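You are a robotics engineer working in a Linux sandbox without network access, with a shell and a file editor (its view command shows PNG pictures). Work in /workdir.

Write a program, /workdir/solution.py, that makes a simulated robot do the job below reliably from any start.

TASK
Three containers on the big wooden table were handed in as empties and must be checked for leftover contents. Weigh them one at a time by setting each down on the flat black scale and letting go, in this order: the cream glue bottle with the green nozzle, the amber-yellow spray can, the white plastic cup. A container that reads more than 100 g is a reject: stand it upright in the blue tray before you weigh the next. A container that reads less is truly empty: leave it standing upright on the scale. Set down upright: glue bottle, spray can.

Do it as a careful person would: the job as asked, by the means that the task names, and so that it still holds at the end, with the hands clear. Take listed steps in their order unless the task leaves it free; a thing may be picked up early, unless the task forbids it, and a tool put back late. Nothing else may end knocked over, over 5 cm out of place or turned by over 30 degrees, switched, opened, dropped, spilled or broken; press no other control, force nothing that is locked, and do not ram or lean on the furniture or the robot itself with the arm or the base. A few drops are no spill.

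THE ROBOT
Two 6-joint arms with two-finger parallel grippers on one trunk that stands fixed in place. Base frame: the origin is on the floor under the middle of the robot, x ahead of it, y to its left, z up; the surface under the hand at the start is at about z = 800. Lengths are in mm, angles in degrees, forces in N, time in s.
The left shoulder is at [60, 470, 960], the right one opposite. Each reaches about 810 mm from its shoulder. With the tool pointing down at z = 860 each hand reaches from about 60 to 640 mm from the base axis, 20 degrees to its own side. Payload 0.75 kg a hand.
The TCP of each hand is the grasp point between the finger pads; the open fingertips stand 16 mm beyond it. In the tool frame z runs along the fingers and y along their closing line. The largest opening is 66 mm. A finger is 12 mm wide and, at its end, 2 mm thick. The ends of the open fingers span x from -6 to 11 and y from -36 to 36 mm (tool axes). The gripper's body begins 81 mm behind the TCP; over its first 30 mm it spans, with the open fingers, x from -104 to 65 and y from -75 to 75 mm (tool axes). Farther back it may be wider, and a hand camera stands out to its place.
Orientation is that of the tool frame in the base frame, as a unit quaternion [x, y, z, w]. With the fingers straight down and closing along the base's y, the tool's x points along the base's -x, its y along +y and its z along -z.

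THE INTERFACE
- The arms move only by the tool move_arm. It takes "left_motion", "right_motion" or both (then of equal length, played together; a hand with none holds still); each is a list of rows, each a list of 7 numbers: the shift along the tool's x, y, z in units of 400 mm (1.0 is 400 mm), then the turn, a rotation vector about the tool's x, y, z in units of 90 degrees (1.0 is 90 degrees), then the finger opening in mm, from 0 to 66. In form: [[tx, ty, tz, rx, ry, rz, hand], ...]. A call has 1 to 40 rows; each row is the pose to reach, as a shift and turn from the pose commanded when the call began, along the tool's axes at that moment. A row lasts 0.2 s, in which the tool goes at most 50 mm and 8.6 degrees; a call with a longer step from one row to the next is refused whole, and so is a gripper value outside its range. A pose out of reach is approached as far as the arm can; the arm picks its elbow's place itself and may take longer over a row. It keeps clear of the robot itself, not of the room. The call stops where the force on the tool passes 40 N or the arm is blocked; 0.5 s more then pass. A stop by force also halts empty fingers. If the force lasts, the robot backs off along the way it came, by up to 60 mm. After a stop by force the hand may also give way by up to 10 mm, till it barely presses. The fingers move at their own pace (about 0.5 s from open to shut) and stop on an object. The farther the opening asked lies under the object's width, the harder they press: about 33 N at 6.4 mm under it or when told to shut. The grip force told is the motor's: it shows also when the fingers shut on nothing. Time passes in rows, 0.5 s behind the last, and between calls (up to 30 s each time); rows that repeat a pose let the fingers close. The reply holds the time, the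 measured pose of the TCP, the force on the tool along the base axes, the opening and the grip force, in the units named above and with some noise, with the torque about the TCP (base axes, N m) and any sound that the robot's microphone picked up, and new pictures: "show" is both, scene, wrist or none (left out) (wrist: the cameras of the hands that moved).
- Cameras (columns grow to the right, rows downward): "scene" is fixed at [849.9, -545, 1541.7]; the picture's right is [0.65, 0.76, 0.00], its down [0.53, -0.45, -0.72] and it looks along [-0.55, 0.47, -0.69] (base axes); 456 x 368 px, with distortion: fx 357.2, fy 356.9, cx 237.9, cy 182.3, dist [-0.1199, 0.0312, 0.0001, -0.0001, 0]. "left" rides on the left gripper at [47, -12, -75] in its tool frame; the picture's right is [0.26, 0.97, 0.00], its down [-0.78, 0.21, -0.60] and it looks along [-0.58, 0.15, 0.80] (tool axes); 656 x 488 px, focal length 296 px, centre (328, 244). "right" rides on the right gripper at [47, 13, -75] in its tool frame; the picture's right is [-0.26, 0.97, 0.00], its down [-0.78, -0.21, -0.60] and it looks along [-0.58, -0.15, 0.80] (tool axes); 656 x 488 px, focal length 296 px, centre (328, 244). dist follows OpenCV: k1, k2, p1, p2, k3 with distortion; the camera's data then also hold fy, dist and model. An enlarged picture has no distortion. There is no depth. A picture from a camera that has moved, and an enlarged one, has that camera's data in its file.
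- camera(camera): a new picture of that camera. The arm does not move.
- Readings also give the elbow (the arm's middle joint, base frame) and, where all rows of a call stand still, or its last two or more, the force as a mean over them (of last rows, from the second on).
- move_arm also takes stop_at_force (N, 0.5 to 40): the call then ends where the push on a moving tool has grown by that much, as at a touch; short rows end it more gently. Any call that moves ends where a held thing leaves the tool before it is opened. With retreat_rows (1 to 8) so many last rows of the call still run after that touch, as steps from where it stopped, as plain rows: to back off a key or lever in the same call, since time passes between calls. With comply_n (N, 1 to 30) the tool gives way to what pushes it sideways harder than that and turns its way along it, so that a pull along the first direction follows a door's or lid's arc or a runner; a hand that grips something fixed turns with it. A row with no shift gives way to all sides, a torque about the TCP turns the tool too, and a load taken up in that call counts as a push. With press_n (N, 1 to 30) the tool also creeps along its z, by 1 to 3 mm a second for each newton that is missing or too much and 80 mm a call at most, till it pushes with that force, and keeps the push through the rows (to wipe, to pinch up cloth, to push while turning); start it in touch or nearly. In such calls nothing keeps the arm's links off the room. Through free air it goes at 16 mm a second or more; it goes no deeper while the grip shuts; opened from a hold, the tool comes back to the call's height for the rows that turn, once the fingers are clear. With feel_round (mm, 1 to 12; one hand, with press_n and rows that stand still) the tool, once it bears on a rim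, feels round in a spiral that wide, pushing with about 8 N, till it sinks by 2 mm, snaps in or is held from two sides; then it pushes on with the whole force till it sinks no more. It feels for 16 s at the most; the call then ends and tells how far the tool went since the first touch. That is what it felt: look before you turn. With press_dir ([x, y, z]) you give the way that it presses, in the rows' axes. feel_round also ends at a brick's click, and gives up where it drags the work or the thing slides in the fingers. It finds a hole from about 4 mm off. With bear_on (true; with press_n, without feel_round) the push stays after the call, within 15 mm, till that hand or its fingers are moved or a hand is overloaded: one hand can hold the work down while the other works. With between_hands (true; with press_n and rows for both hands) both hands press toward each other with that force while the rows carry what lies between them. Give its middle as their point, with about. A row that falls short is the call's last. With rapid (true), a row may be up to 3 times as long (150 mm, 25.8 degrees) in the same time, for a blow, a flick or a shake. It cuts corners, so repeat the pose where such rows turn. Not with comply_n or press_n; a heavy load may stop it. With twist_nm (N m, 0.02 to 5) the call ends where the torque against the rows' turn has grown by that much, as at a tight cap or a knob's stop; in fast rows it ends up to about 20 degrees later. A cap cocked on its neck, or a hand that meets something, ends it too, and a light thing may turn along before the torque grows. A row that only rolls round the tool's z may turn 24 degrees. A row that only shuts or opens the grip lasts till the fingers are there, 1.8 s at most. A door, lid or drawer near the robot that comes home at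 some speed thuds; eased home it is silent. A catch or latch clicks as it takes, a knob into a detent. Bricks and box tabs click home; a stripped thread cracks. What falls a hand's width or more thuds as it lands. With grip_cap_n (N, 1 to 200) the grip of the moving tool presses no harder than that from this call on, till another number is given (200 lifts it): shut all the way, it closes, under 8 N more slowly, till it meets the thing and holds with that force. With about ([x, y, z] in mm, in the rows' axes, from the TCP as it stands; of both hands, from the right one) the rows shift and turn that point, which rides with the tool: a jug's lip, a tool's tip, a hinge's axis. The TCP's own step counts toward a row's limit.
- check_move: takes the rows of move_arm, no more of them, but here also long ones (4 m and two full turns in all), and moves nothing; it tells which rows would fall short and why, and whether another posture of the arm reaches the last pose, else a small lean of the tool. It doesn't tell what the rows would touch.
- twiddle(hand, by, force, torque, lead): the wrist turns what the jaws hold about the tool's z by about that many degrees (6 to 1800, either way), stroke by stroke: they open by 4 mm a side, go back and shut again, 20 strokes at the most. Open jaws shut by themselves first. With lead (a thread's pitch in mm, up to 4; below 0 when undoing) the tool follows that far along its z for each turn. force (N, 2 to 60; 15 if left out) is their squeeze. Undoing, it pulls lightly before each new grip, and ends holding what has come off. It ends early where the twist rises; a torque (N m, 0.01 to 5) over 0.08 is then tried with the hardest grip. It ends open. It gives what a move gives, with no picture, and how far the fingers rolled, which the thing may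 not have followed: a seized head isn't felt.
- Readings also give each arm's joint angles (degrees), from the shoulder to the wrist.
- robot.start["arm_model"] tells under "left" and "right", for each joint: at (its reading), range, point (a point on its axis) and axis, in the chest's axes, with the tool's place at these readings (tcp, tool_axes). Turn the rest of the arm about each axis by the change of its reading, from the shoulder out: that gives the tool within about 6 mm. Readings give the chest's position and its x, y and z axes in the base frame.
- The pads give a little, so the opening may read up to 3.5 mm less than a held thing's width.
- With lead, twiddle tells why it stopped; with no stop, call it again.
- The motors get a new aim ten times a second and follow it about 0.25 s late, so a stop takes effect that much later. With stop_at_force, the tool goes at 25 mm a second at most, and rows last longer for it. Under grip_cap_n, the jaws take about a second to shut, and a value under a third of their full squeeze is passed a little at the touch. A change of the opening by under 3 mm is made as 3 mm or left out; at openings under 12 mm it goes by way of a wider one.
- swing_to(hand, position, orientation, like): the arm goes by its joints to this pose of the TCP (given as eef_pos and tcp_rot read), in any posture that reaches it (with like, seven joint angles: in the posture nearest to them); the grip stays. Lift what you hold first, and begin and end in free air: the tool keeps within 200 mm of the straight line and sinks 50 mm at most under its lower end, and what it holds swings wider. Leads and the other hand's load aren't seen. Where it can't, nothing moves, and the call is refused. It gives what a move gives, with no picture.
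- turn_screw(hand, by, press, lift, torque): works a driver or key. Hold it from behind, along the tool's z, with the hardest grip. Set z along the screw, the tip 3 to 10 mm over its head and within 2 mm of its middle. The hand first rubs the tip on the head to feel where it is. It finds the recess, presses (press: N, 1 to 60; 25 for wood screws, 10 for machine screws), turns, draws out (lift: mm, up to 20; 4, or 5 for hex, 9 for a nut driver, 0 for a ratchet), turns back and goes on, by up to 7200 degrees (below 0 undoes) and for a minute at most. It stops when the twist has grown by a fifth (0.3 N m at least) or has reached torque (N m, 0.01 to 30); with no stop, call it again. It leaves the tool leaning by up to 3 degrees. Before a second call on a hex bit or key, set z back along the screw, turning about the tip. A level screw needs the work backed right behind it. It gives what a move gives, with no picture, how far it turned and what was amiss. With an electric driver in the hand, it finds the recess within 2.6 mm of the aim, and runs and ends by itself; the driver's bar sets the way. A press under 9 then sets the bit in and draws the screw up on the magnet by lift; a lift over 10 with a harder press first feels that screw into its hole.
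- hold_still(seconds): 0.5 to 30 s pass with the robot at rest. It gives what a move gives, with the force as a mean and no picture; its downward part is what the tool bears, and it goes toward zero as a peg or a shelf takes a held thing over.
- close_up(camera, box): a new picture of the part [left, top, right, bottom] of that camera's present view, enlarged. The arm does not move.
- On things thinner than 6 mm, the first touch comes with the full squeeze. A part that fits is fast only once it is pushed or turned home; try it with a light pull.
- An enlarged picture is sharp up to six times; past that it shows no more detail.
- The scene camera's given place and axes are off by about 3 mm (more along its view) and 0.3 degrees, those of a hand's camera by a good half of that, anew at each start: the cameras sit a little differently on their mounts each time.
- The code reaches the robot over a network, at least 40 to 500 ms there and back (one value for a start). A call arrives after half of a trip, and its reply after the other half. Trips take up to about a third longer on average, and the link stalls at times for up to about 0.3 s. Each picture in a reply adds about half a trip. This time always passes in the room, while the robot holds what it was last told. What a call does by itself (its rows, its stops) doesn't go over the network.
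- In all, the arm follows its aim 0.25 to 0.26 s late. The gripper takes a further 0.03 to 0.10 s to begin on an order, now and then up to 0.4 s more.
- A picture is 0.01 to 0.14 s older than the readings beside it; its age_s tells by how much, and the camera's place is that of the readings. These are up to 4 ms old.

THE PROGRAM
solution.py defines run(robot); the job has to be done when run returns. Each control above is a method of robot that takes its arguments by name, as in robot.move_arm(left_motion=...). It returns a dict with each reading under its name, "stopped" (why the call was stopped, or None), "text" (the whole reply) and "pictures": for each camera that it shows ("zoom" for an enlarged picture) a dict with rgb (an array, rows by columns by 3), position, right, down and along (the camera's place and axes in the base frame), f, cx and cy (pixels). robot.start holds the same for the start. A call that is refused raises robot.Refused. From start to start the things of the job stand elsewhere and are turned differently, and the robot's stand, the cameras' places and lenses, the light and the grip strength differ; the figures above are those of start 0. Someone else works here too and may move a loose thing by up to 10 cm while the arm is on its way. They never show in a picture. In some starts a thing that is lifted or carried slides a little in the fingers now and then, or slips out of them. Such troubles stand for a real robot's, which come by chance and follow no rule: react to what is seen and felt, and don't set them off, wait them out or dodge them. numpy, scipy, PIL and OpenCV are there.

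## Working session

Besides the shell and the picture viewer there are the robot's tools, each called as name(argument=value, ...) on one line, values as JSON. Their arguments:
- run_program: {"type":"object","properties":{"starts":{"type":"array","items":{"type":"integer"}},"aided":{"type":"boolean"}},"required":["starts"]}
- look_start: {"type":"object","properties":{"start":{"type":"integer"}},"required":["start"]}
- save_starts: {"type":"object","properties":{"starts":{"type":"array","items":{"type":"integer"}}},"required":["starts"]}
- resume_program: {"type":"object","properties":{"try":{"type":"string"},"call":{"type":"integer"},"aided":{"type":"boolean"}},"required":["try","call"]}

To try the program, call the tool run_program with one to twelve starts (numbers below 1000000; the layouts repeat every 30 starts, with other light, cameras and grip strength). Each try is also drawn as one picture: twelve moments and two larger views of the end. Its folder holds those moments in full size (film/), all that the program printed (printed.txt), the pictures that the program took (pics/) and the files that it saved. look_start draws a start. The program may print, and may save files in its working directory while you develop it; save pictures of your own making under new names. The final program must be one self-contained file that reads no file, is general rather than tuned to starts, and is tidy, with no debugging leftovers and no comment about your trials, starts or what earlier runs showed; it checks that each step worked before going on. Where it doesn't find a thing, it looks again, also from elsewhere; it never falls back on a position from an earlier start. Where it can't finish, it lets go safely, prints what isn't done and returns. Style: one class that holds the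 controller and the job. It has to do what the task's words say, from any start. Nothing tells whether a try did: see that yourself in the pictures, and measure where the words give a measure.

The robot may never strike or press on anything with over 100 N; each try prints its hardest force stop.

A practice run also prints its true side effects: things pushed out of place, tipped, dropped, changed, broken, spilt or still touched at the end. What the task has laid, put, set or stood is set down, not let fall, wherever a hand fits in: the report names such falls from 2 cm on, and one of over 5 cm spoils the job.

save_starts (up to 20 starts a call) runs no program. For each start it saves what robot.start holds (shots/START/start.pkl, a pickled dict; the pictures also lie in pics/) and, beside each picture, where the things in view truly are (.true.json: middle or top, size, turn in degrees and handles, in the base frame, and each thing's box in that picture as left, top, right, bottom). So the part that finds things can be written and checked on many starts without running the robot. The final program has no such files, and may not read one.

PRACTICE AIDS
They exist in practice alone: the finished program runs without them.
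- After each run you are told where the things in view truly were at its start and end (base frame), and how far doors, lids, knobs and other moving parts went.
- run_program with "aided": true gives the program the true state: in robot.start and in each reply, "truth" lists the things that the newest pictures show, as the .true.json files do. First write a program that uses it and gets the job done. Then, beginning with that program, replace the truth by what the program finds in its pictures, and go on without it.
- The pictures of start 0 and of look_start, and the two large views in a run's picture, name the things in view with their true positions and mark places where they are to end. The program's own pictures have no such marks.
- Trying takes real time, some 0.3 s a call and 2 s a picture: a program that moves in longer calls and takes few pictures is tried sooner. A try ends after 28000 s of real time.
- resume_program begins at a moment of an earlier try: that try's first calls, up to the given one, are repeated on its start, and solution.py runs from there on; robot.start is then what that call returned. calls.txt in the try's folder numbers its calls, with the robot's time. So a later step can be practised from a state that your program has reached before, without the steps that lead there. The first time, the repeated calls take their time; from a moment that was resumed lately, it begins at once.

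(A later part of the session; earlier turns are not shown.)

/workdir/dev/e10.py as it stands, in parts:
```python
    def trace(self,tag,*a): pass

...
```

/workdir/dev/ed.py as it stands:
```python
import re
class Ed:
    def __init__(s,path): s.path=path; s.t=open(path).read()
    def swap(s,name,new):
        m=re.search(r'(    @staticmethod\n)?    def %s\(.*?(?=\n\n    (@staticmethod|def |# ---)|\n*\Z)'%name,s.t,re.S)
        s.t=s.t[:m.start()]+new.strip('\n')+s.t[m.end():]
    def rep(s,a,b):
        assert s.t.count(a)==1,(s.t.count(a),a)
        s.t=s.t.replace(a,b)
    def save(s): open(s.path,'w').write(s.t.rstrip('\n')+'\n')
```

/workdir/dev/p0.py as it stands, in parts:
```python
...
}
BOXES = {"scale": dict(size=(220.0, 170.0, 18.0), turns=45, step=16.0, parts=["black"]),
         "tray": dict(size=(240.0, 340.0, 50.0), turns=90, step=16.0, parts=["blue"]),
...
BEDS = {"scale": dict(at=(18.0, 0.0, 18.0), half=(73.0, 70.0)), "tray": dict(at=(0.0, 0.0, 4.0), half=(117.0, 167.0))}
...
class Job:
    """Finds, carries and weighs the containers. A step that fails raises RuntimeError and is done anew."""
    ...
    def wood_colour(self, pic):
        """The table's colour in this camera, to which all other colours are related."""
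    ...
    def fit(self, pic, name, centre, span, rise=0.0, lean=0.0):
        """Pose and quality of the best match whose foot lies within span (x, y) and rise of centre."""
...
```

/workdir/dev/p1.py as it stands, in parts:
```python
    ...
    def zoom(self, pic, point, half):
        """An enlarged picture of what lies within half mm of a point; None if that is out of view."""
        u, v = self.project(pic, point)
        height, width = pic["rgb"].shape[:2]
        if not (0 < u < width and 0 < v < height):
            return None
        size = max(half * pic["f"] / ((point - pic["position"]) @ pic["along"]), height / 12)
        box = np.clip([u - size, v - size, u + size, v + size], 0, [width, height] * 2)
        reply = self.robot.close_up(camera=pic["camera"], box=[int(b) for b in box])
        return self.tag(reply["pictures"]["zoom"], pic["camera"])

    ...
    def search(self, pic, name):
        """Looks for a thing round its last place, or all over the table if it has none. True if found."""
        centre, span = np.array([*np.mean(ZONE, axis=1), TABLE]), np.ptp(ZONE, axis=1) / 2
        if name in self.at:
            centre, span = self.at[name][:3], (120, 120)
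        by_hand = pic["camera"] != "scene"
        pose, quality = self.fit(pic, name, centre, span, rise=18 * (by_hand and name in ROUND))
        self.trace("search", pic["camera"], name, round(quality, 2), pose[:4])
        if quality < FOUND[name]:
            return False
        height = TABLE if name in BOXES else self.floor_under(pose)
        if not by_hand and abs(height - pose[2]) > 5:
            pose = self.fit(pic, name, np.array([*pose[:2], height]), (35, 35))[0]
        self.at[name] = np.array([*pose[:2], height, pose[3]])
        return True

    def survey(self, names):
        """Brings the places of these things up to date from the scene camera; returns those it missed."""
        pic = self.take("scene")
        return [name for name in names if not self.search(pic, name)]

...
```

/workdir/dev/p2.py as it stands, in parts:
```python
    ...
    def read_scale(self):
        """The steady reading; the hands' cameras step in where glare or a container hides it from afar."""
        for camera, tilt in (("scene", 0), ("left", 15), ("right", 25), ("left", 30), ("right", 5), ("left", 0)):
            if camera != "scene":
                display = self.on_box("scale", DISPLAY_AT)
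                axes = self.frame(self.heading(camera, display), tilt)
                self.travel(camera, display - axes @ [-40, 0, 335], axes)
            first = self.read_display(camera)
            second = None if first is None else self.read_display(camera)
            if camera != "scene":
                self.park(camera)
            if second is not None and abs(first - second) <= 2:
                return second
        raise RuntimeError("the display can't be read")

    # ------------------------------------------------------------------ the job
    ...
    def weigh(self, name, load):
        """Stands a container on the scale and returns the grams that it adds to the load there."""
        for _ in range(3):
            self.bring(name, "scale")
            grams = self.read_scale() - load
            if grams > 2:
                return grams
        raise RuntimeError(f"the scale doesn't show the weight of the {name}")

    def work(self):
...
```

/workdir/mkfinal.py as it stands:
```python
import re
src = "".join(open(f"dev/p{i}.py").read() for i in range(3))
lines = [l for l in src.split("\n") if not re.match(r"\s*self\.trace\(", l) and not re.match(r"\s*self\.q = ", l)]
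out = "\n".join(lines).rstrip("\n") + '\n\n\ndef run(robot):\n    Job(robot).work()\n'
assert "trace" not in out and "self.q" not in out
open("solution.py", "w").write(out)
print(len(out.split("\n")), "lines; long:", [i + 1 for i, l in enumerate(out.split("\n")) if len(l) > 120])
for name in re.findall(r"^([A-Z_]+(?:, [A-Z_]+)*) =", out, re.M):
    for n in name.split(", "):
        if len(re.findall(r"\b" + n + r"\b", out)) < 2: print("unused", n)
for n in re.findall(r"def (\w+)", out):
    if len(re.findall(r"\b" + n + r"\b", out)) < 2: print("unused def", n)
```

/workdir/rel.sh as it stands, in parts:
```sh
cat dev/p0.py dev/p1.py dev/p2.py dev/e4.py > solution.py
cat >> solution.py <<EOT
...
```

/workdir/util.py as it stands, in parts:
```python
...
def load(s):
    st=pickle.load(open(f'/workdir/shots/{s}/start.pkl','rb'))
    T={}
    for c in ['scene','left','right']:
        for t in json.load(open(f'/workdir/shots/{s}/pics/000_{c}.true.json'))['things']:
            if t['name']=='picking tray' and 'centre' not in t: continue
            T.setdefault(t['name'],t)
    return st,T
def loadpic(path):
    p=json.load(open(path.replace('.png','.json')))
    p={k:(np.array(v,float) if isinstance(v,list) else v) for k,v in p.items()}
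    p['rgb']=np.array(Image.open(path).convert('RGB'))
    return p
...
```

```bash
cd /workdir && python - <<'E'
import sys; sys.path.insert(0,'dev')
from ed import Ed
e=Ed('dev/p0.py'); e.rep("size=(220.0, 170.0, 18.0)","size=(212.0, 162.0, 18.0)"); e.save()
e=Ed('dev/p1.py')
e.rep('''        self.trace("search", pic["camera"], name, round(quality, 2), pose[:4])
''','''        if name in BEDS and name in self.at:
            # A hand over a box can pass for its edge, so it has moved only if it matches clearly better elsewhere.
            unmoved = self.fit(pic, name, centre, (0, 0))
            if unmoved[1] > quality - 0.12:
                pose, quality = unmoved
        self.trace("search", pic["camera"], name, round(quality, 2), pose[:4])
''')
e.save()
e=Ed('dev/p2.py')
e.rep('''        """The steady reading; the hands' cameras step in where glare or a container hides it from afar."""
''','''        """The steady reading, or None; the hands' cameras step in where glare or a container hides it from afar."""
        self.survey(["scale"])
''')
e.rep('''        raise RuntimeError("the display can't be read")
''','''        return None
''')
e.rep('''            grams = self.read_scale() - load
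            if grams > 2:
                return grams
        raise RuntimeError(f"the scale doesn't show the weight of the {name}")
''','''            grams = self.read_scale()
            if grams is not None and grams > load + 2:
                return grams - load
        raise RuntimeError(f"the weight of the {name} can't be read on the scale")
''')
e.save()
E
python mkfinal.py && cat > stay3.py <<'E'
import os; os.environ['OMP_NUM_THREADS']='1'; os.environ['OPENBLAS_NUM_THREADS']='1'
from util import *
import solution as S,glob,sys
from multiprocessing import Pool
cv2.setNumThreads(1)
def one(d):
    s=int(d.split('start')[1])%30
    true=np.array(load(s)[1]['parts scale']['centre'][:2]+[800.])
    j=S.Job.__new__(S.Job); j.rng=np.random.default_rng(0); j.at={}
    j.wood={'scene':j.wood_colour(loadpic(d+'/pics/000_scene.png'))}
    out=[]
    for f in sorted(glob.glob(d+'/pics/*_scene.png')):
        p=dict(loadpic(f),camera='scene')
        ok=j.search(p,'scale'); e=np.linalg.norm(j.at['scale'][:2]-true[:2])
        keep=j.at['scale']
        pose,q=j.fit(p,'scale',true+[5,5,0],(120,120)); g=np.linalg.norm(pose[:2]-true[:2])
        q0=j.fit(p,'scale',true,(0,0))[1] if g>14 else q
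        m=j.rng.uniform(25,100); a=j.rng.uniform(0,7)
        j.at['scale']=keep+m*np.array([np.cos(a),np.sin(a),0,0])
        j.search(p,'scale'); e2=np.linalg.norm(j.at['scale'][:2]-true[:2])
        j.at['scale']=keep
        out.append((f,ok,e,g,q,q0,m,e2))
    return out
if __name__=='__main__':
    ds=sorted(glob.glob('runs/04[89]_*')+glob.glob('runs/050_*')+glob.glob('runs/051_*'))
    with Pool(2) as P: R=sum(P.map(one,ds,1),[])
    print(len(R),'tracked err',np.percentile([r[2] for r in R],[50,99,100]).round(1))
    for r in R:
        if not r[1] or max(r[2],r[3],r[7])>16: print(r[0][5:],r[1],*np.round(r[2:],2))
E
time python stay3.py
```

```text
1030 lines; long: []
unused def __init__
991 tracked err [ 5.9 10.6 11.3]
050_start155/pics/017_scene.png True 6.13 64.72 0.46 0.45 25.64 64.69
051_start165/pics/144_scene.png True 2.88 33.1 0.52 0.5 44.14 33.1
051_start165/pics/148_scene.png True 2.88 33.14 0.54 0.54 78.59 2.88
real	3m59.213s
user	7m8.689s
sys	0m38.755s
```

run_program(starts=[165,170,171,172,173,174,175,176,177,178,179])

```text
start 165: the program ran to its end; ended at 357 s after 286 calls; force stops 0; side effects: none; picture: runs/052_start165/film.png
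truly, at the start (base frame, mm): glue bottle middle [389.0, 288.0, 902.0], turned 119.0 degrees; parts scale pan top [468.0, 25.0, 818.0], turned -90.0 degrees; picking tray top [375.0, -312.0, 804.0], turned -96.0 degrees; lacquer spray can middle [496.0, 299.0, 888.0], turned -48.0 degrees; mixing cup middle [298.0, -40.0, 840.0], turned -90.0 degrees; lacquer spray can nozzle middle [496.0, 299.0, 985.0], slid to -0.0 (shut 0.0, open 5.0); parts scale tare button middle [364.0, -30.0, 819.0], slid to -0.0 (shut 0.0, open 2.0); parts scale middle [450.0, 25.0, 809.0], turned -90.0 degrees; picking tray middle [375.0, -312.0, 825.0], turned -96.0 degrees; poplar keystone middle [600.0, -200.0, 815.0], turned -85.0 degrees
truly, at the end (base frame, mm): glue bottle middle [405.0, -387.0, 906.0], turned 48.0 degrees; picking tray top [375.0, -312.0, 804.0], turned -96.0 degrees; lacquer spray can middle [404.0, -223.0, 892.0], turned -69.0 degrees; mixing cup middle [458.0, 21.0, 858.0], turned -64.0 degrees; lacquer spray can nozzle middle [404.0, -223.0, 989.0], slid to -0.0 (shut 0.0, open 5.0); picking tray middle [375.0, -312.0, 825.0], turned -96.0 degrees; parts scale tare button middle [364.0, -30.0, 819.0], slid to -0.0 (shut 0.0, open 2.0)
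truly, parts that move: lacquer spray can nozzle slides from 0 (shut) to 5 (open) mm: -0 at the start, -0 to -0 on the way, -0 at the end; parts scale tare button slides from 0 (shut) to 2 (open) mm: -0 at the start, -0 to -0 on the way, -0 at the end; cordless driver switch slides from 0 (shut) to 12 (open) mm: 0 at the start, 0 to 0 on the way, 0 at the end; doweled stile left dowel slides from 0 (shut) to 14 (open) mm: 0 at the start, 0 to 0 on the way, 0 at the end; cordless driver direction switch slides from 0 (shut) to 12 (open) mm: 0 at the start, 0 to 0 on the way, 0 at the end
bottle: stopped in row 5 (left hand): the held thing left the tool; the commanded pose is now the measured one
bottle: 420 g
bottle: it slid in the fingers
can: 390 g
cup: 25 g
Done: bottle -> tray, can -> tray, cup -> scale

start 170: the program ran to its end; ended at 413 s after 251 calls; force stops 0; side effects: none; picture: runs/052_start170/film.png
truly, at the start (base frame, mm): glue bottle middle [391.0, 280.0, 902.0], turned 86.0 degrees; parts scale pan top [468.0, 25.0, 818.0], turned -90.0 degrees; picking tray top [361.0, -325.0, 804.0], turned 84.0 degrees; lacquer spray can middle [494.0, 222.0, 888.0], turned -168.0 degrees; mixing cup middle [298.0, -40.0, 840.0], turned -90.0 degrees; parts scale tare button middle [364.0, -30.0, 819.0], slid to -0.0 (shut 0.0, open 2.0); lacquer spray can nozzle middle [494.0, 222.0, 985.0], slid to -0.0 (shut 0.0, open 5.0); picking tray middle [361.0, -325.0, 825.0], turned 84.0 degrees; parts scale middle [450.0, 25.0, 809.0], turned -90.0 degrees; poplar keystone middle [600.0, -200.0, 815.0], turned -85.0 degrees
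truly, at the end (base frame, mm): glue bottle middle [378.0, -405.0, 906.0], turned 20.0 degrees; parts scale pan top [468.0, 25.0, 818.0], turned -90.0 degrees; picking tray top [361.0, -325.0, 804.0], turned 84.0 degrees; lacquer spray can middle [382.0, -235.0, 892.0], turned 136.0 degrees; mixing cup middle [465.0, 22.0, 858.0], turned -51.0 degrees; lacquer spray can nozzle middle [382.0, -235.0, 989.0], slid to -0.0 (shut 0.0, open 5.0); picking tray middle [361.0, -325.0, 825.0], turned 84.0 degrees; parts scale tare button middle [364.0, -30.0, 819.0], slid to -0.0 (shut 0.0, open 2.0)
truly, parts that move: parts scale tare button slides from 0 (shut) to 2 (open) mm: -0 at the start, -0 to -0 on the way, -0 at the end; lacquer spray can nozzle slides from 0 (shut) to 5 (open) mm: -0 at the start, -0 to -0 on the way, -0 at the end; cordless driver direction switch slides from 0 (shut) to 12 (open) mm: 0 at the start, 0 to 0 on the way, 0 at the end; doweled stile left dowel slides from 0 (shut) to 14 (open) mm: 0 at the start, 0 to 0 on the way, 0 at the end; cordless driver switch slides from 0 (shut) to 12 (open) mm: 0 at the start, 0 to 0 on the way, 0 at the end
bottle: stopped in row 1 (left hand): the held thing left the tool; the commanded pose is now the measured one
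bottle: 420 g
can: 390 g
can: it slid in the fingers
cup: 25 g
Done: bottle -> tray, can -> tray, cup -> scale

start 171: the program ran to its end; ended at 371 s after 255 calls; force stops 0; side effects: none; picture: runs/052_start171/film.png
truly, at the start (base frame, mm): glue bottle middle [374.0, 243.0, 902.0], turned -140.0 degrees; parts scale pan top [518.0, 75.0, 818.0], turned -90.0 degrees; picking tray top [404.0, -259.0, 804.0], turned -95.0 degrees; lacquer spray can middle [518.0, 292.0, 888.0], turned 59.0 degrees; mixing cup middle [348.0, 10.0, 840.0], turned -90.0 degrees; parts scale tare button middle [414.0, 20.0, 819.0], slid to -0.0 (shut 0.0, open 2.0); lacquer spray can nozzle middle [518.0, 292.0, 985.0], slid to -0.0 (shut 0.0, open 5.0); picking tray middle [404.0, -259.0, 825.0], turned -95.0 degrees; parts scale middle [500.0, 75.0, 809.0], turned -90.0 degrees; poplar keystone middle [650.0, -150.0, 815.0], turned -85.0 degrees
truly, at the end (base frame, mm): glue bottle middle [435.0, -341.0, 906.0], turned 155.0 degrees; parts scale pan top [518.0, 75.0, 818.0], turned -90.0 degrees; picking tray top [404.0, -259.0, 804.0], turned -95.0 degrees; lacquer spray can middle [443.0, -184.0, 892.0], turned -8.0 degrees; mixing cup middle [484.0, 67.0, 858.0], turned -73.0 degrees; lacquer spray can nozzle middle [443.0, -184.0, 989.0], slid to -0.0 (shut 0.0, open 5.0); picking tray middle [404.0, -259.0, 825.0], turned -95.0 degrees
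truly, parts that move: parts scale tare button slides from 0 (shut) to 2 (open) mm: -0 at the start, -0 to -0 on the way, -0 at the end; lacquer spray can nozzle slides from 0 (shut) to 5 (open) mm: -0 at the start, -0 to -0 on the way, -0 at the end; doweled stile left dowel slides from 0 (shut) to 14 (open) mm: 0 at the start, 0 to 0 on the way, 0 at the end; cordless driver switch slides from 0 (shut) to 12 (open) mm: 0 at the start, 0 to 0 on the way, 0 at the end
bottle: 420 g
can: 390 g
cup: 25 g
Done: bottle -> tray, can -> tray, cup -> scale

start 172: the program ran to its end; ended at 301 s after 204 calls; force stops 0; side effects: none; picture: runs/052_start172/film.png
truly, at the start (base frame, mm): glue bottle middle [374.0, 213.0, 902.0], turned 92.0 degrees; parts scale pan top [518.0, 25.0, 818.0], turned -90.0 degrees; picking tray top [448.0, -417.0, 804.0], turned -94.0 degrees; lacquer spray can middle [449.0, 305.0, 888.0], turned 53.0 degrees; mixing cup middle [348.0, -40.0, 840.0], turned -90.0 degrees; parts scale tare button middle [414.0, -30.0, 819.0], slid to -0.0 (shut 0.0, open 2.0); lacquer spray can nozzle middle [449.0, 305.0, 985.0], slid to -0.0 (shut 0.0, open 5.0); picking tray middle [448.0, -417.0, 825.0], turned -94.0 degrees; parts scale middle [500.0, 25.0, 809.0], turned -90.0 degrees; poplar keystone middle [650.0, -200.0, 815.0], turned -85.0 degrees; rough poplar panel middle [670.0, -410.0, 809.0], turned -88.0 degrees
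truly, at the end (base frame, mm): glue bottle middle [414.0, -507.0, 906.0], turned 14.0 degrees; parts scale pan top [518.0, 25.0, 818.0], turned -90.0 degrees; picking tray top [448.0, -417.0, 804.0], turned -94.0 degrees; lacquer spray can middle [465.0, -371.0, 892.0], turned -32.0 degrees; mixing cup middle [496.0, 18.0, 858.0], turned -68.0 degrees; lacquer spray can nozzle middle [465.0, -371.0, 989.0], slid to -0.0 (shut 0.0, open 5.0); picking tray middle [448.0, -417.0, 825.0], turned -94.0 degrees
truly, parts that move: parts scale tare button slides from 0 (shut) to 2 (open) mm: -0 at the start, -0 to -0 on the way, -0 at the end; lacquer spray can nozzle slides from 0 (shut) to 5 (open) mm: -0 at the start, -0 to -0 on the way, -0 at the end; cordless driver switch slides from 0 (shut) to 12 (open) mm: 0 at the start, 0 to 0 on the way, 0 at the end; doweled stile left dowel slides from 0 (shut) to 14 (open) mm: 0 at the start, 0 to 0 on the way, 0 at the end; doweled stile right dowel slides from 0 (shut) to 14 (open) mm: 0 at the start, 0 to 0 on the way, 0 at the end; cordless driver bit turns from 0 (shut) to 360 (open) degrees: 0 at the start, 0 to 0 on the way, 0 at the end; cordless driver direction switch slides from 0 (shut) to 12 (open) mm: 0 at the start, 0 to 0 on the way, 0 at the end
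bottle: 420 g
can: 390 g
cup: 25 g
Done: bottle -> tray, can -> tray, cup -> scale

start 173: the program ran to its end; ended at 420 s after 303 calls; force stops 0; side effects: none; picture: runs/052_start173/film.png
truly, at the start (base frame, mm): glue bottle middle [339.0, 173.0, 902.0], turned -154.0 degrees; parts scale pan top [468.0, 25.0, 818.0], turned -90.0 degrees; picking tray top [362.0, -298.0, 804.0], turned 85.0 degrees; lacquer spray can middle [507.0, 308.0, 888.0], turned 91.0 degrees; mixing cup middle [298.0, -40.0, 840.0], turned -90.0 degrees; picking tray middle [362.0, -298.0, 825.0], turned 85.0 degrees; parts scale tare button middle [364.0, -30.0, 819.0], slid to -0.0 (shut 0.0, open 2.0); poplar keystone middle [600.0, -200.0, 815.0], turned -85.0 degrees; parts scale middle [450.0, 25.0, 809.0], turned -90.0 degrees; lacquer spray can nozzle middle [507.0, 308.0, 985.0], slid to -0.0 (shut 0.0, open 5.0); rough poplar panel middle [620.0, -410.0, 809.0], turned -88.0 degrees; walnut test board middle [730.0, -210.0, 811.0], turned -87.0 degrees; sander battery pack middle [784.0, -227.0, 880.0], turned 10.0 degrees
truly, at the end (base frame, mm): glue bottle middle [412.0, -392.0, 906.0], turned 144.0 degrees; picking tray top [362.0, -298.0, 804.0], turned 85.0 degrees; lacquer spray can middle [358.0, -315.0, 892.0], turned 6.0 degrees; mixing cup middle [454.0, 26.0, 858.0], turned -61.0 degrees; lacquer spray can nozzle middle [358.0, -315.0, 989.0], slid to -0.0 (shut 0.0, open 5.0); picking tray middle [362.0, -298.0, 825.0], turned 85.0 degrees; parts scale tare button middle [364.0, -30.0, 819.0], slid to -0.0 (shut 0.0, open 2.0)
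truly, parts that move: parts scale tare button slides from 0 (shut) to 2 (open) mm: -0 at the start, -0 to -0 on the way, -0 at the end; lacquer spray can nozzle slides from 0 (shut) to 5 (open) mm: -0 at the start, -0 to -0 on the way, -0 at the end; cordless driver direction switch slides from 0 (shut) to 12 (open) mm: 0 at the start, 0 to 0 on the way, 0 at the end; cordless driver switch slides from 0 (shut) to 12 (open) mm: 0 at the start, 0 to 0 on the way, 0 at the end; doweled stile left dowel slides from 0 (shut) to 14 (open) mm: 0 at the start, 0 to 0 on the way, 0 at the end
bottle: 420 g
can: 390 g
cup: 25 g
Done: bottle -> tray, can -> tray, cup -> scale

start 174: the program ran to its end; ended at 247 s after 199 calls; force stops 0; side effects: none; picture: runs/052_start174/film.png
truly, at the start (base frame, mm): glue bottle middle [369.0, 291.0, 902.0], turned -28.0 degrees; parts scale pan top [518.0, 75.0, 818.0], turned -90.0 degrees; picking tray top [450.0, -250.0, 804.0], turned -90.0 degrees; lacquer spray can middle [544.0, 222.0, 888.0], turned 179.0 degrees; mixing cup middle [348.0, 10.0, 840.0], turned -90.0 degrees; lacquer spray can nozzle middle [544.0, 222.0, 985.0], slid to -0.0 (shut 0.0, open 5.0); parts scale tare button middle [414.0, 20.0, 819.0], slid to -0.0 (shut 0.0, open 2.0); picking tray middle [450.0, -250.0, 825.0], turned -90.0 degrees; parts scale middle [500.0, 75.0, 809.0], turned -90.0 degrees; poplar keystone middle [650.0, -150.0, 815.0], turned -85.0 degrees
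truly, at the end (base frame, mm): glue bottle middle [496.0, -345.0, 906.0], turned -100.0 degrees; parts scale pan top [518.0, 75.0, 818.0], turned -90.0 degrees; picking tray top [450.0, -250.0, 804.0], turned -90.0 degrees; lacquer spray can middle [438.0, -257.0, 892.0], turned 127.0 degrees; mixing cup middle [491.0, 65.0, 858.0], turned -55.0 degrees; lacquer spray can nozzle middle [438.0, -257.0, 989.0], slid to -0.0 (shut 0.0, open 5.0); picking tray middle [450.0, -250.0, 825.0], turned -90.0 degrees
truly, parts that move: lacquer spray can nozzle slides from 0 (shut) to 5 (open) mm: -0 at the start, -0 to -0 on the way, -0 at the end; parts scale tare button slides from 0 (shut) to 2 (open) mm: -0 at the start, -0 to -0 on the way, -0 at the end; doweled stile left dowel slides from 0 (shut) to 14 (open) mm: 0 at the start, 0 to 0 on the way, 0 at the end; cordless driver switch slides from 0 (shut) to 12 (open) mm: 0 at the start, 0 to 0 on the way, 0 at the end
bottle: 420 g
can: 390 g
cup: 25 g
Done: bottle -> tray, can -> tray, cup -> scale

start 175: the program ran to its end; ended at 356 s after 211 calls; force stops 0; side effects: none; picture: runs/052_start175/film.png
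truly, at the start (base frame, mm): glue bottle middle [422.0, 233.0, 902.0], turned -18.0 degrees; parts scale pan top [518.0, 25.0, 818.0], turned -90.0 degrees; picking tray top [409.0, -397.0, 804.0], turned 90.0 degrees; lacquer spray can middle [439.0, 334.0, 888.0], turned -53.0 degrees; mixing cup middle [348.0, -40.0, 840.0], turned -90.0 degrees; lacquer spray can nozzle middle [439.0, 334.0, 985.0], slid to -0.0 (shut 0.0, open 5.0); parts scale tare button middle [414.0, -30.0, 819.0], slid to -0.0 (shut 0.0, open 2.0); parts scale middle [500.0, 25.0, 809.0], turned -90.0 degrees; picking tray middle [409.0, -397.0, 825.0], turned 90.0 degrees; poplar keystone middle [650.0, -200.0, 815.0], turned -85.0 degrees
truly, at the end (base frame, mm): glue bottle middle [385.0, -499.0, 906.0], turned -95.0 degrees; parts scale pan top [518.0, 25.0, 818.0], turned -90.0 degrees; picking tray top [409.0, -397.0, 804.0], turned 90.0 degrees; lacquer spray can middle [445.0, -359.0, 892.0], turned -106.0 degrees; mixing cup middle [499.0, 23.0, 858.0], turned -66.0 degrees; lacquer spray can nozzle middle [445.0, -359.0, 989.0], slid to -0.0 (shut 0.0, open 5.0); picking tray middle [409.0, -397.0, 825.0], turned 90.0 degrees
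truly, parts that move: lacquer spray can nozzle slides from 0 (shut) to 5 (open) mm: -0 at the start, -0 to -0 on the way, -0 at the end; parts scale tare button slides from 0 (shut) to 2 (open) mm: -0 at the start, -0 to -0 on the way, -0 at the end; doweled stile left dowel slides from 0 (shut) to 14 (open) mm: 0 at the start, 0 to 0 on the way, 0 at the end; cordless driver bit turns from 0 (shut) to 360 (open) degrees: 0 at the start, 0 to 0 on the way, 0 at the end; doweled stile right dowel slides from 0 (shut) to 14 (open) mm: 0 at the start, 0 to 0 on the way, 0 at the end; cordless driver switch slides from 0 (shut) to 12 (open) mm: 0 at the start, 0 to 0 on the way, 0 at the end; cordless driver direction switch slides from 0 (shut) to 12 (open) mm: 0 at the start, 0 to 0 on the way, 0 at the end
bottle: 420 g
can: 390 g
cup: 25 g
Done: bottle -> tray, can -> tray, cup -> scale

start 176: the program ran to its end; ended at 289 s after 217 calls; force stops 0; side effects: none; picture: runs/052_start176/film.png
truly, at the start (base frame, mm): glue bottle middle [392.0, 168.0, 902.0], turned 108.0 degrees; parts scale pan top [518.0, 25.0, 818.0], turned -90.0 degrees; picking tray top [414.0, -317.0, 804.0], turned -78.0 degrees; lacquer spray can middle [414.0, 275.0, 888.0], turned 69.0 degrees; mixing cup middle [348.0, -40.0, 840.0], turned -90.0 degrees; lacquer spray can nozzle middle [414.0, 275.0, 985.0], slid to -0.0 (shut 0.0, open 5.0); picking tray middle [414.0, -317.0, 825.0], turned -78.0 degrees; parts scale tare button middle [414.0, -30.0, 819.0], slid to -0.0 (shut 0.0, open 2.0); parts scale middle [500.0, 25.0, 809.0], turned -90.0 degrees; poplar keystone middle [650.0, -200.0, 815.0], turned -85.0 degrees; rough poplar panel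 middle [670.0, -410.0, 809.0], turned -88.0 degrees
truly, at the end (base frame, mm): glue bottle middle [388.0, -403.0, 906.0], turned 55.0 degrees; parts scale pan top [518.0, 25.0, 818.0], turned -90.0 degrees; picking tray top [414.0, -317.0, 804.0], turned -78.0 degrees; lacquer spray can middle [413.0, -235.0, 892.0], turned 42.0 degrees; mixing cup middle [502.0, 4.0, 858.0], turned -71.0 degrees; lacquer spray can nozzle middle [413.0, -235.0, 989.0], slid to -0.0 (shut 0.0, open 5.0); picking tray middle [414.0, -317.0, 825.0], turned -78.0 degrees
truly, parts that move: lacquer spray can nozzle slides from 0 (shut) to 5 (open) mm: -0 at the start, -0 to -0 on the way, -0 at the end; parts scale tare button slides from 0 (shut) to 2 (open) mm: -0 at the start, -0 to -0 on the way, -0 at the end; doweled stile left dowel slides from 0 (shut) to 14 (open) mm: 0 at the start, 0 to 0 on the way, 0 at the end; cordless driver switch slides from 0 (shut) to 12 (open) mm: 0 at the start, 0 to 0 on the way, 0 at the end; cordless driver direction switch slides from 0 (shut) to 12 (open) mm: 0 at the start, 0 to 0 on the way, 0 at the end
bottle: 420 g
can: 390 g
cup: 25 g
Done: bottle -> tray, can -> tray, cup -> scale

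start 177: the program ran to its end; ended at 259 s after 200 calls; force stops 0; side effects: none; picture: runs/052_start177/film.png
truly, at the start (base frame, mm): glue bottle middle [477.0, 202.0, 902.0], turned 61.0 degrees; parts scale pan top [518.0, 25.0, 818.0], turned -90.0 degrees; picking tray top [452.0, -325.0, 804.0], turned -93.0 degrees; lacquer spray can middle [534.0, 326.0, 888.0], turned 44.0 degrees; mixing cup middle [348.0, -40.0, 840.0], turned -90.0 degrees; lacquer spray can nozzle middle [534.0, 326.0, 985.0], slid to -0.0 (shut 0.0, open 5.0); parts scale middle [500.0, 25.0, 809.0], turned -90.0 degrees; parts scale tare button middle [414.0, -30.0, 819.0], slid to -0.0 (shut 0.0, open 2.0); picking tray middle [452.0, -325.0, 825.0], turned -93.0 degrees
truly, at the end (base frame, mm): glue bottle middle [475.0, -415.0, 906.0], turned -14.0 degrees; parts scale pan top [518.0, 25.0, 818.0], turned -90.0 degrees; picking tray top [452.0, -325.0, 804.0], turned -93.0 degrees; lacquer spray can middle [421.0, -313.0, 892.0], turned -26.0 degrees; mixing cup middle [496.0, 17.0, 858.0], turned -69.0 degrees; lacquer spray can nozzle middle [421.0, -313.0, 989.0], slid to -0.0 (shut 0.0, open 5.0); picking tray middle [452.0, -325.0, 825.0], turned -93.0 degrees
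truly, parts that move: lacquer spray can nozzle slides from 0 (shut) to 5 (open) mm: -0 at the start, -0 to -0 on the way, -0 at the end; parts scale tare button slides from 0 (shut) to 2 (open) mm: -0 at the start, -0 to -0 on the way, -0 at the end; doweled stile left dowel slides from 0 (shut) to 14 (open) mm: 0 at the start, 0 to 0 on the way, 0 at the end; cordless driver switch slides from 0 (shut) to 12 (open) mm: 0 at the start, 0 to 0 on the way, 0 at the end; cordless driver direction switch slides from 0 (shut) to 12 (open) mm: 0 at the start, 0 to 0 on the way, 0 at the end
bottle: 420 g
can: 390 g
cup: 25 g
Done: bottle -> tray, can -> tray, cup -> scale

start 178: the program ran to its end; ended at 261 s after 192 calls; force stops 0; side effects: none; picture: runs/052_start178/film.png
truly, at the start (base frame, mm): glue bottle middle [436.0, 303.0, 902.0], turned 158.0 degrees; parts scale pan top [518.0, 25.0, 818.0], turned -90.0 degrees; picking tray top [450.0, -300.0, 804.0], turned -90.0 degrees; lacquer spray can middle [487.0, 180.0, 888.0], turned 58.0 degrees; mixing cup middle [348.0, -40.0, 840.0], turned -90.0 degrees; lacquer spray can nozzle middle [487.0, 180.0, 985.0], slid to -0.0 (shut 0.0, open 5.0); parts scale tare button middle [414.0, -30.0, 819.0], slid to -0.0 (shut 0.0, open 2.0); parts scale middle [500.0, 25.0, 809.0], turned -90.0 degrees; picking tray middle [450.0, -300.0, 825.0], turned -90.0 degrees
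truly, at the end (base frame, mm): glue bottle middle [486.0, -394.0, 906.0], turned 81.0 degrees; parts scale pan top [518.0, 25.0, 818.0], turned -90.0 degrees; picking tray top [450.0, -300.0, 804.0], turned -90.0 degrees; lacquer spray can middle [424.0, -290.0, 892.0], turned 7.0 degrees; mixing cup middle [496.0, 13.0, 858.0], turned -72.0 degrees; lacquer spray can nozzle middle [424.0, -290.0, 989.0], slid to -0.0 (shut 0.0, open 5.0); picking tray middle [450.0, -300.0, 825.0], turned -90.0 degrees
truly, parts that move: lacquer spray can nozzle slides from 0 (shut) to 5 (open) mm: -0 at the start, -0 to -0 on the way, -0 at the end; parts scale tare button slides from 0 (shut) to 2 (open) mm: -0 at the start, -0 to -0 on the way, -0 at the end; doweled stile left dowel slides from 0 (shut) to 14 (open) mm: 0 at the start, 0 to 0 on the way, 0 at the end; cordless driver switch slides from 0 (shut) to 12 (open) mm: 0 at the start, 0 to 0 on the way, 0 at the end
bottle: 420 g
can: 390 g
cup: 25 g
Done: bottle -> tray, can -> tray, cup -> scale

start 179: the program ran to its end; ended at 267 s after 210 calls; force stops 0; side effects: none; picture: runs/052_start179/film.png
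truly, at the start (base frame, mm): glue bottle middle [338.0, 215.0, 902.0], turned -115.0 degrees; parts scale pan top [468.0, -25.0, 818.0], turned -90.0 degrees; picking tray top [395.0, -375.0, 804.0], turned 95.0 degrees; lacquer spray can middle [452.0, 282.0, 888.0], turned -78.0 degrees; mixing cup middle [298.0, -90.0, 840.0], turned -90.0 degrees; lacquer spray can nozzle middle [452.0, 282.0, 985.0], slid to -0.0 (shut 0.0, open 5.0); parts scale tare button middle [364.0, -80.0, 819.0], slid to -0.0 (shut 0.0, open 2.0); parts scale middle [450.0, -25.0, 809.0], turned -90.0 degrees; picking tray middle [395.0, -375.0, 825.0], turned 95.0 degrees; poplar keystone middle [600.0, -250.0, 815.0], turned -85.0 degrees
truly, at the end (base frame, mm): glue bottle middle [361.0, -466.0, 906.0], turned -169.0 degrees; parts scale pan top [468.0, -25.0, 818.0], turned -90.0 degrees; picking tray top [395.0, -375.0, 804.0], turned 95.0 degrees; lacquer spray can middle [365.0, -289.0, 892.0], turned -127.0 degrees; mixing cup middle [462.0, -14.0, 858.0], turned -79.0 degrees; lacquer spray can nozzle middle [365.0, -289.0, 989.0], slid to -0.0 (shut 0.0, open 5.0); picking tray middle [395.0, -375.0, 825.0], turned 95.0 degrees; parts scale tare button middle [364.0, -80.0, 819.0], slid to -0.0 (shut 0.0, open 2.0)
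truly, parts that move: lacquer spray can nozzle slides from 0 (shut) to 5 (open) mm: -0 at the start, -0 to -0 on the way, -0 at the end; parts scale tare button slides from 0 (shut) to 2 (open) mm: -0 at the start, -0 to -0 on the way, -0 at the end; doweled stile left dowel slides from 0 (shut) to 14 (open) mm: 0 at the start, 0 to 0 on the way, 0 at the end; cordless driver switch slides from 0 (shut) to 12 (open) mm: 0 at the start, 0 to 0 on the way, 0 at the end; cordless driver direction switch slides from 0 (shut) to 12 (open) mm: 0 at the start, 0 to 0 on the way, 0 at the end
bottle: 420 g
can: 390 g
cup: 25 g
Done: bottle -> tray, can -> tray, cup -> scale
```

```bash
cd /workdir && cp solution.py dev/p0.py dev/p1.py dev/p2.py good/
```

```text
(no output)
```

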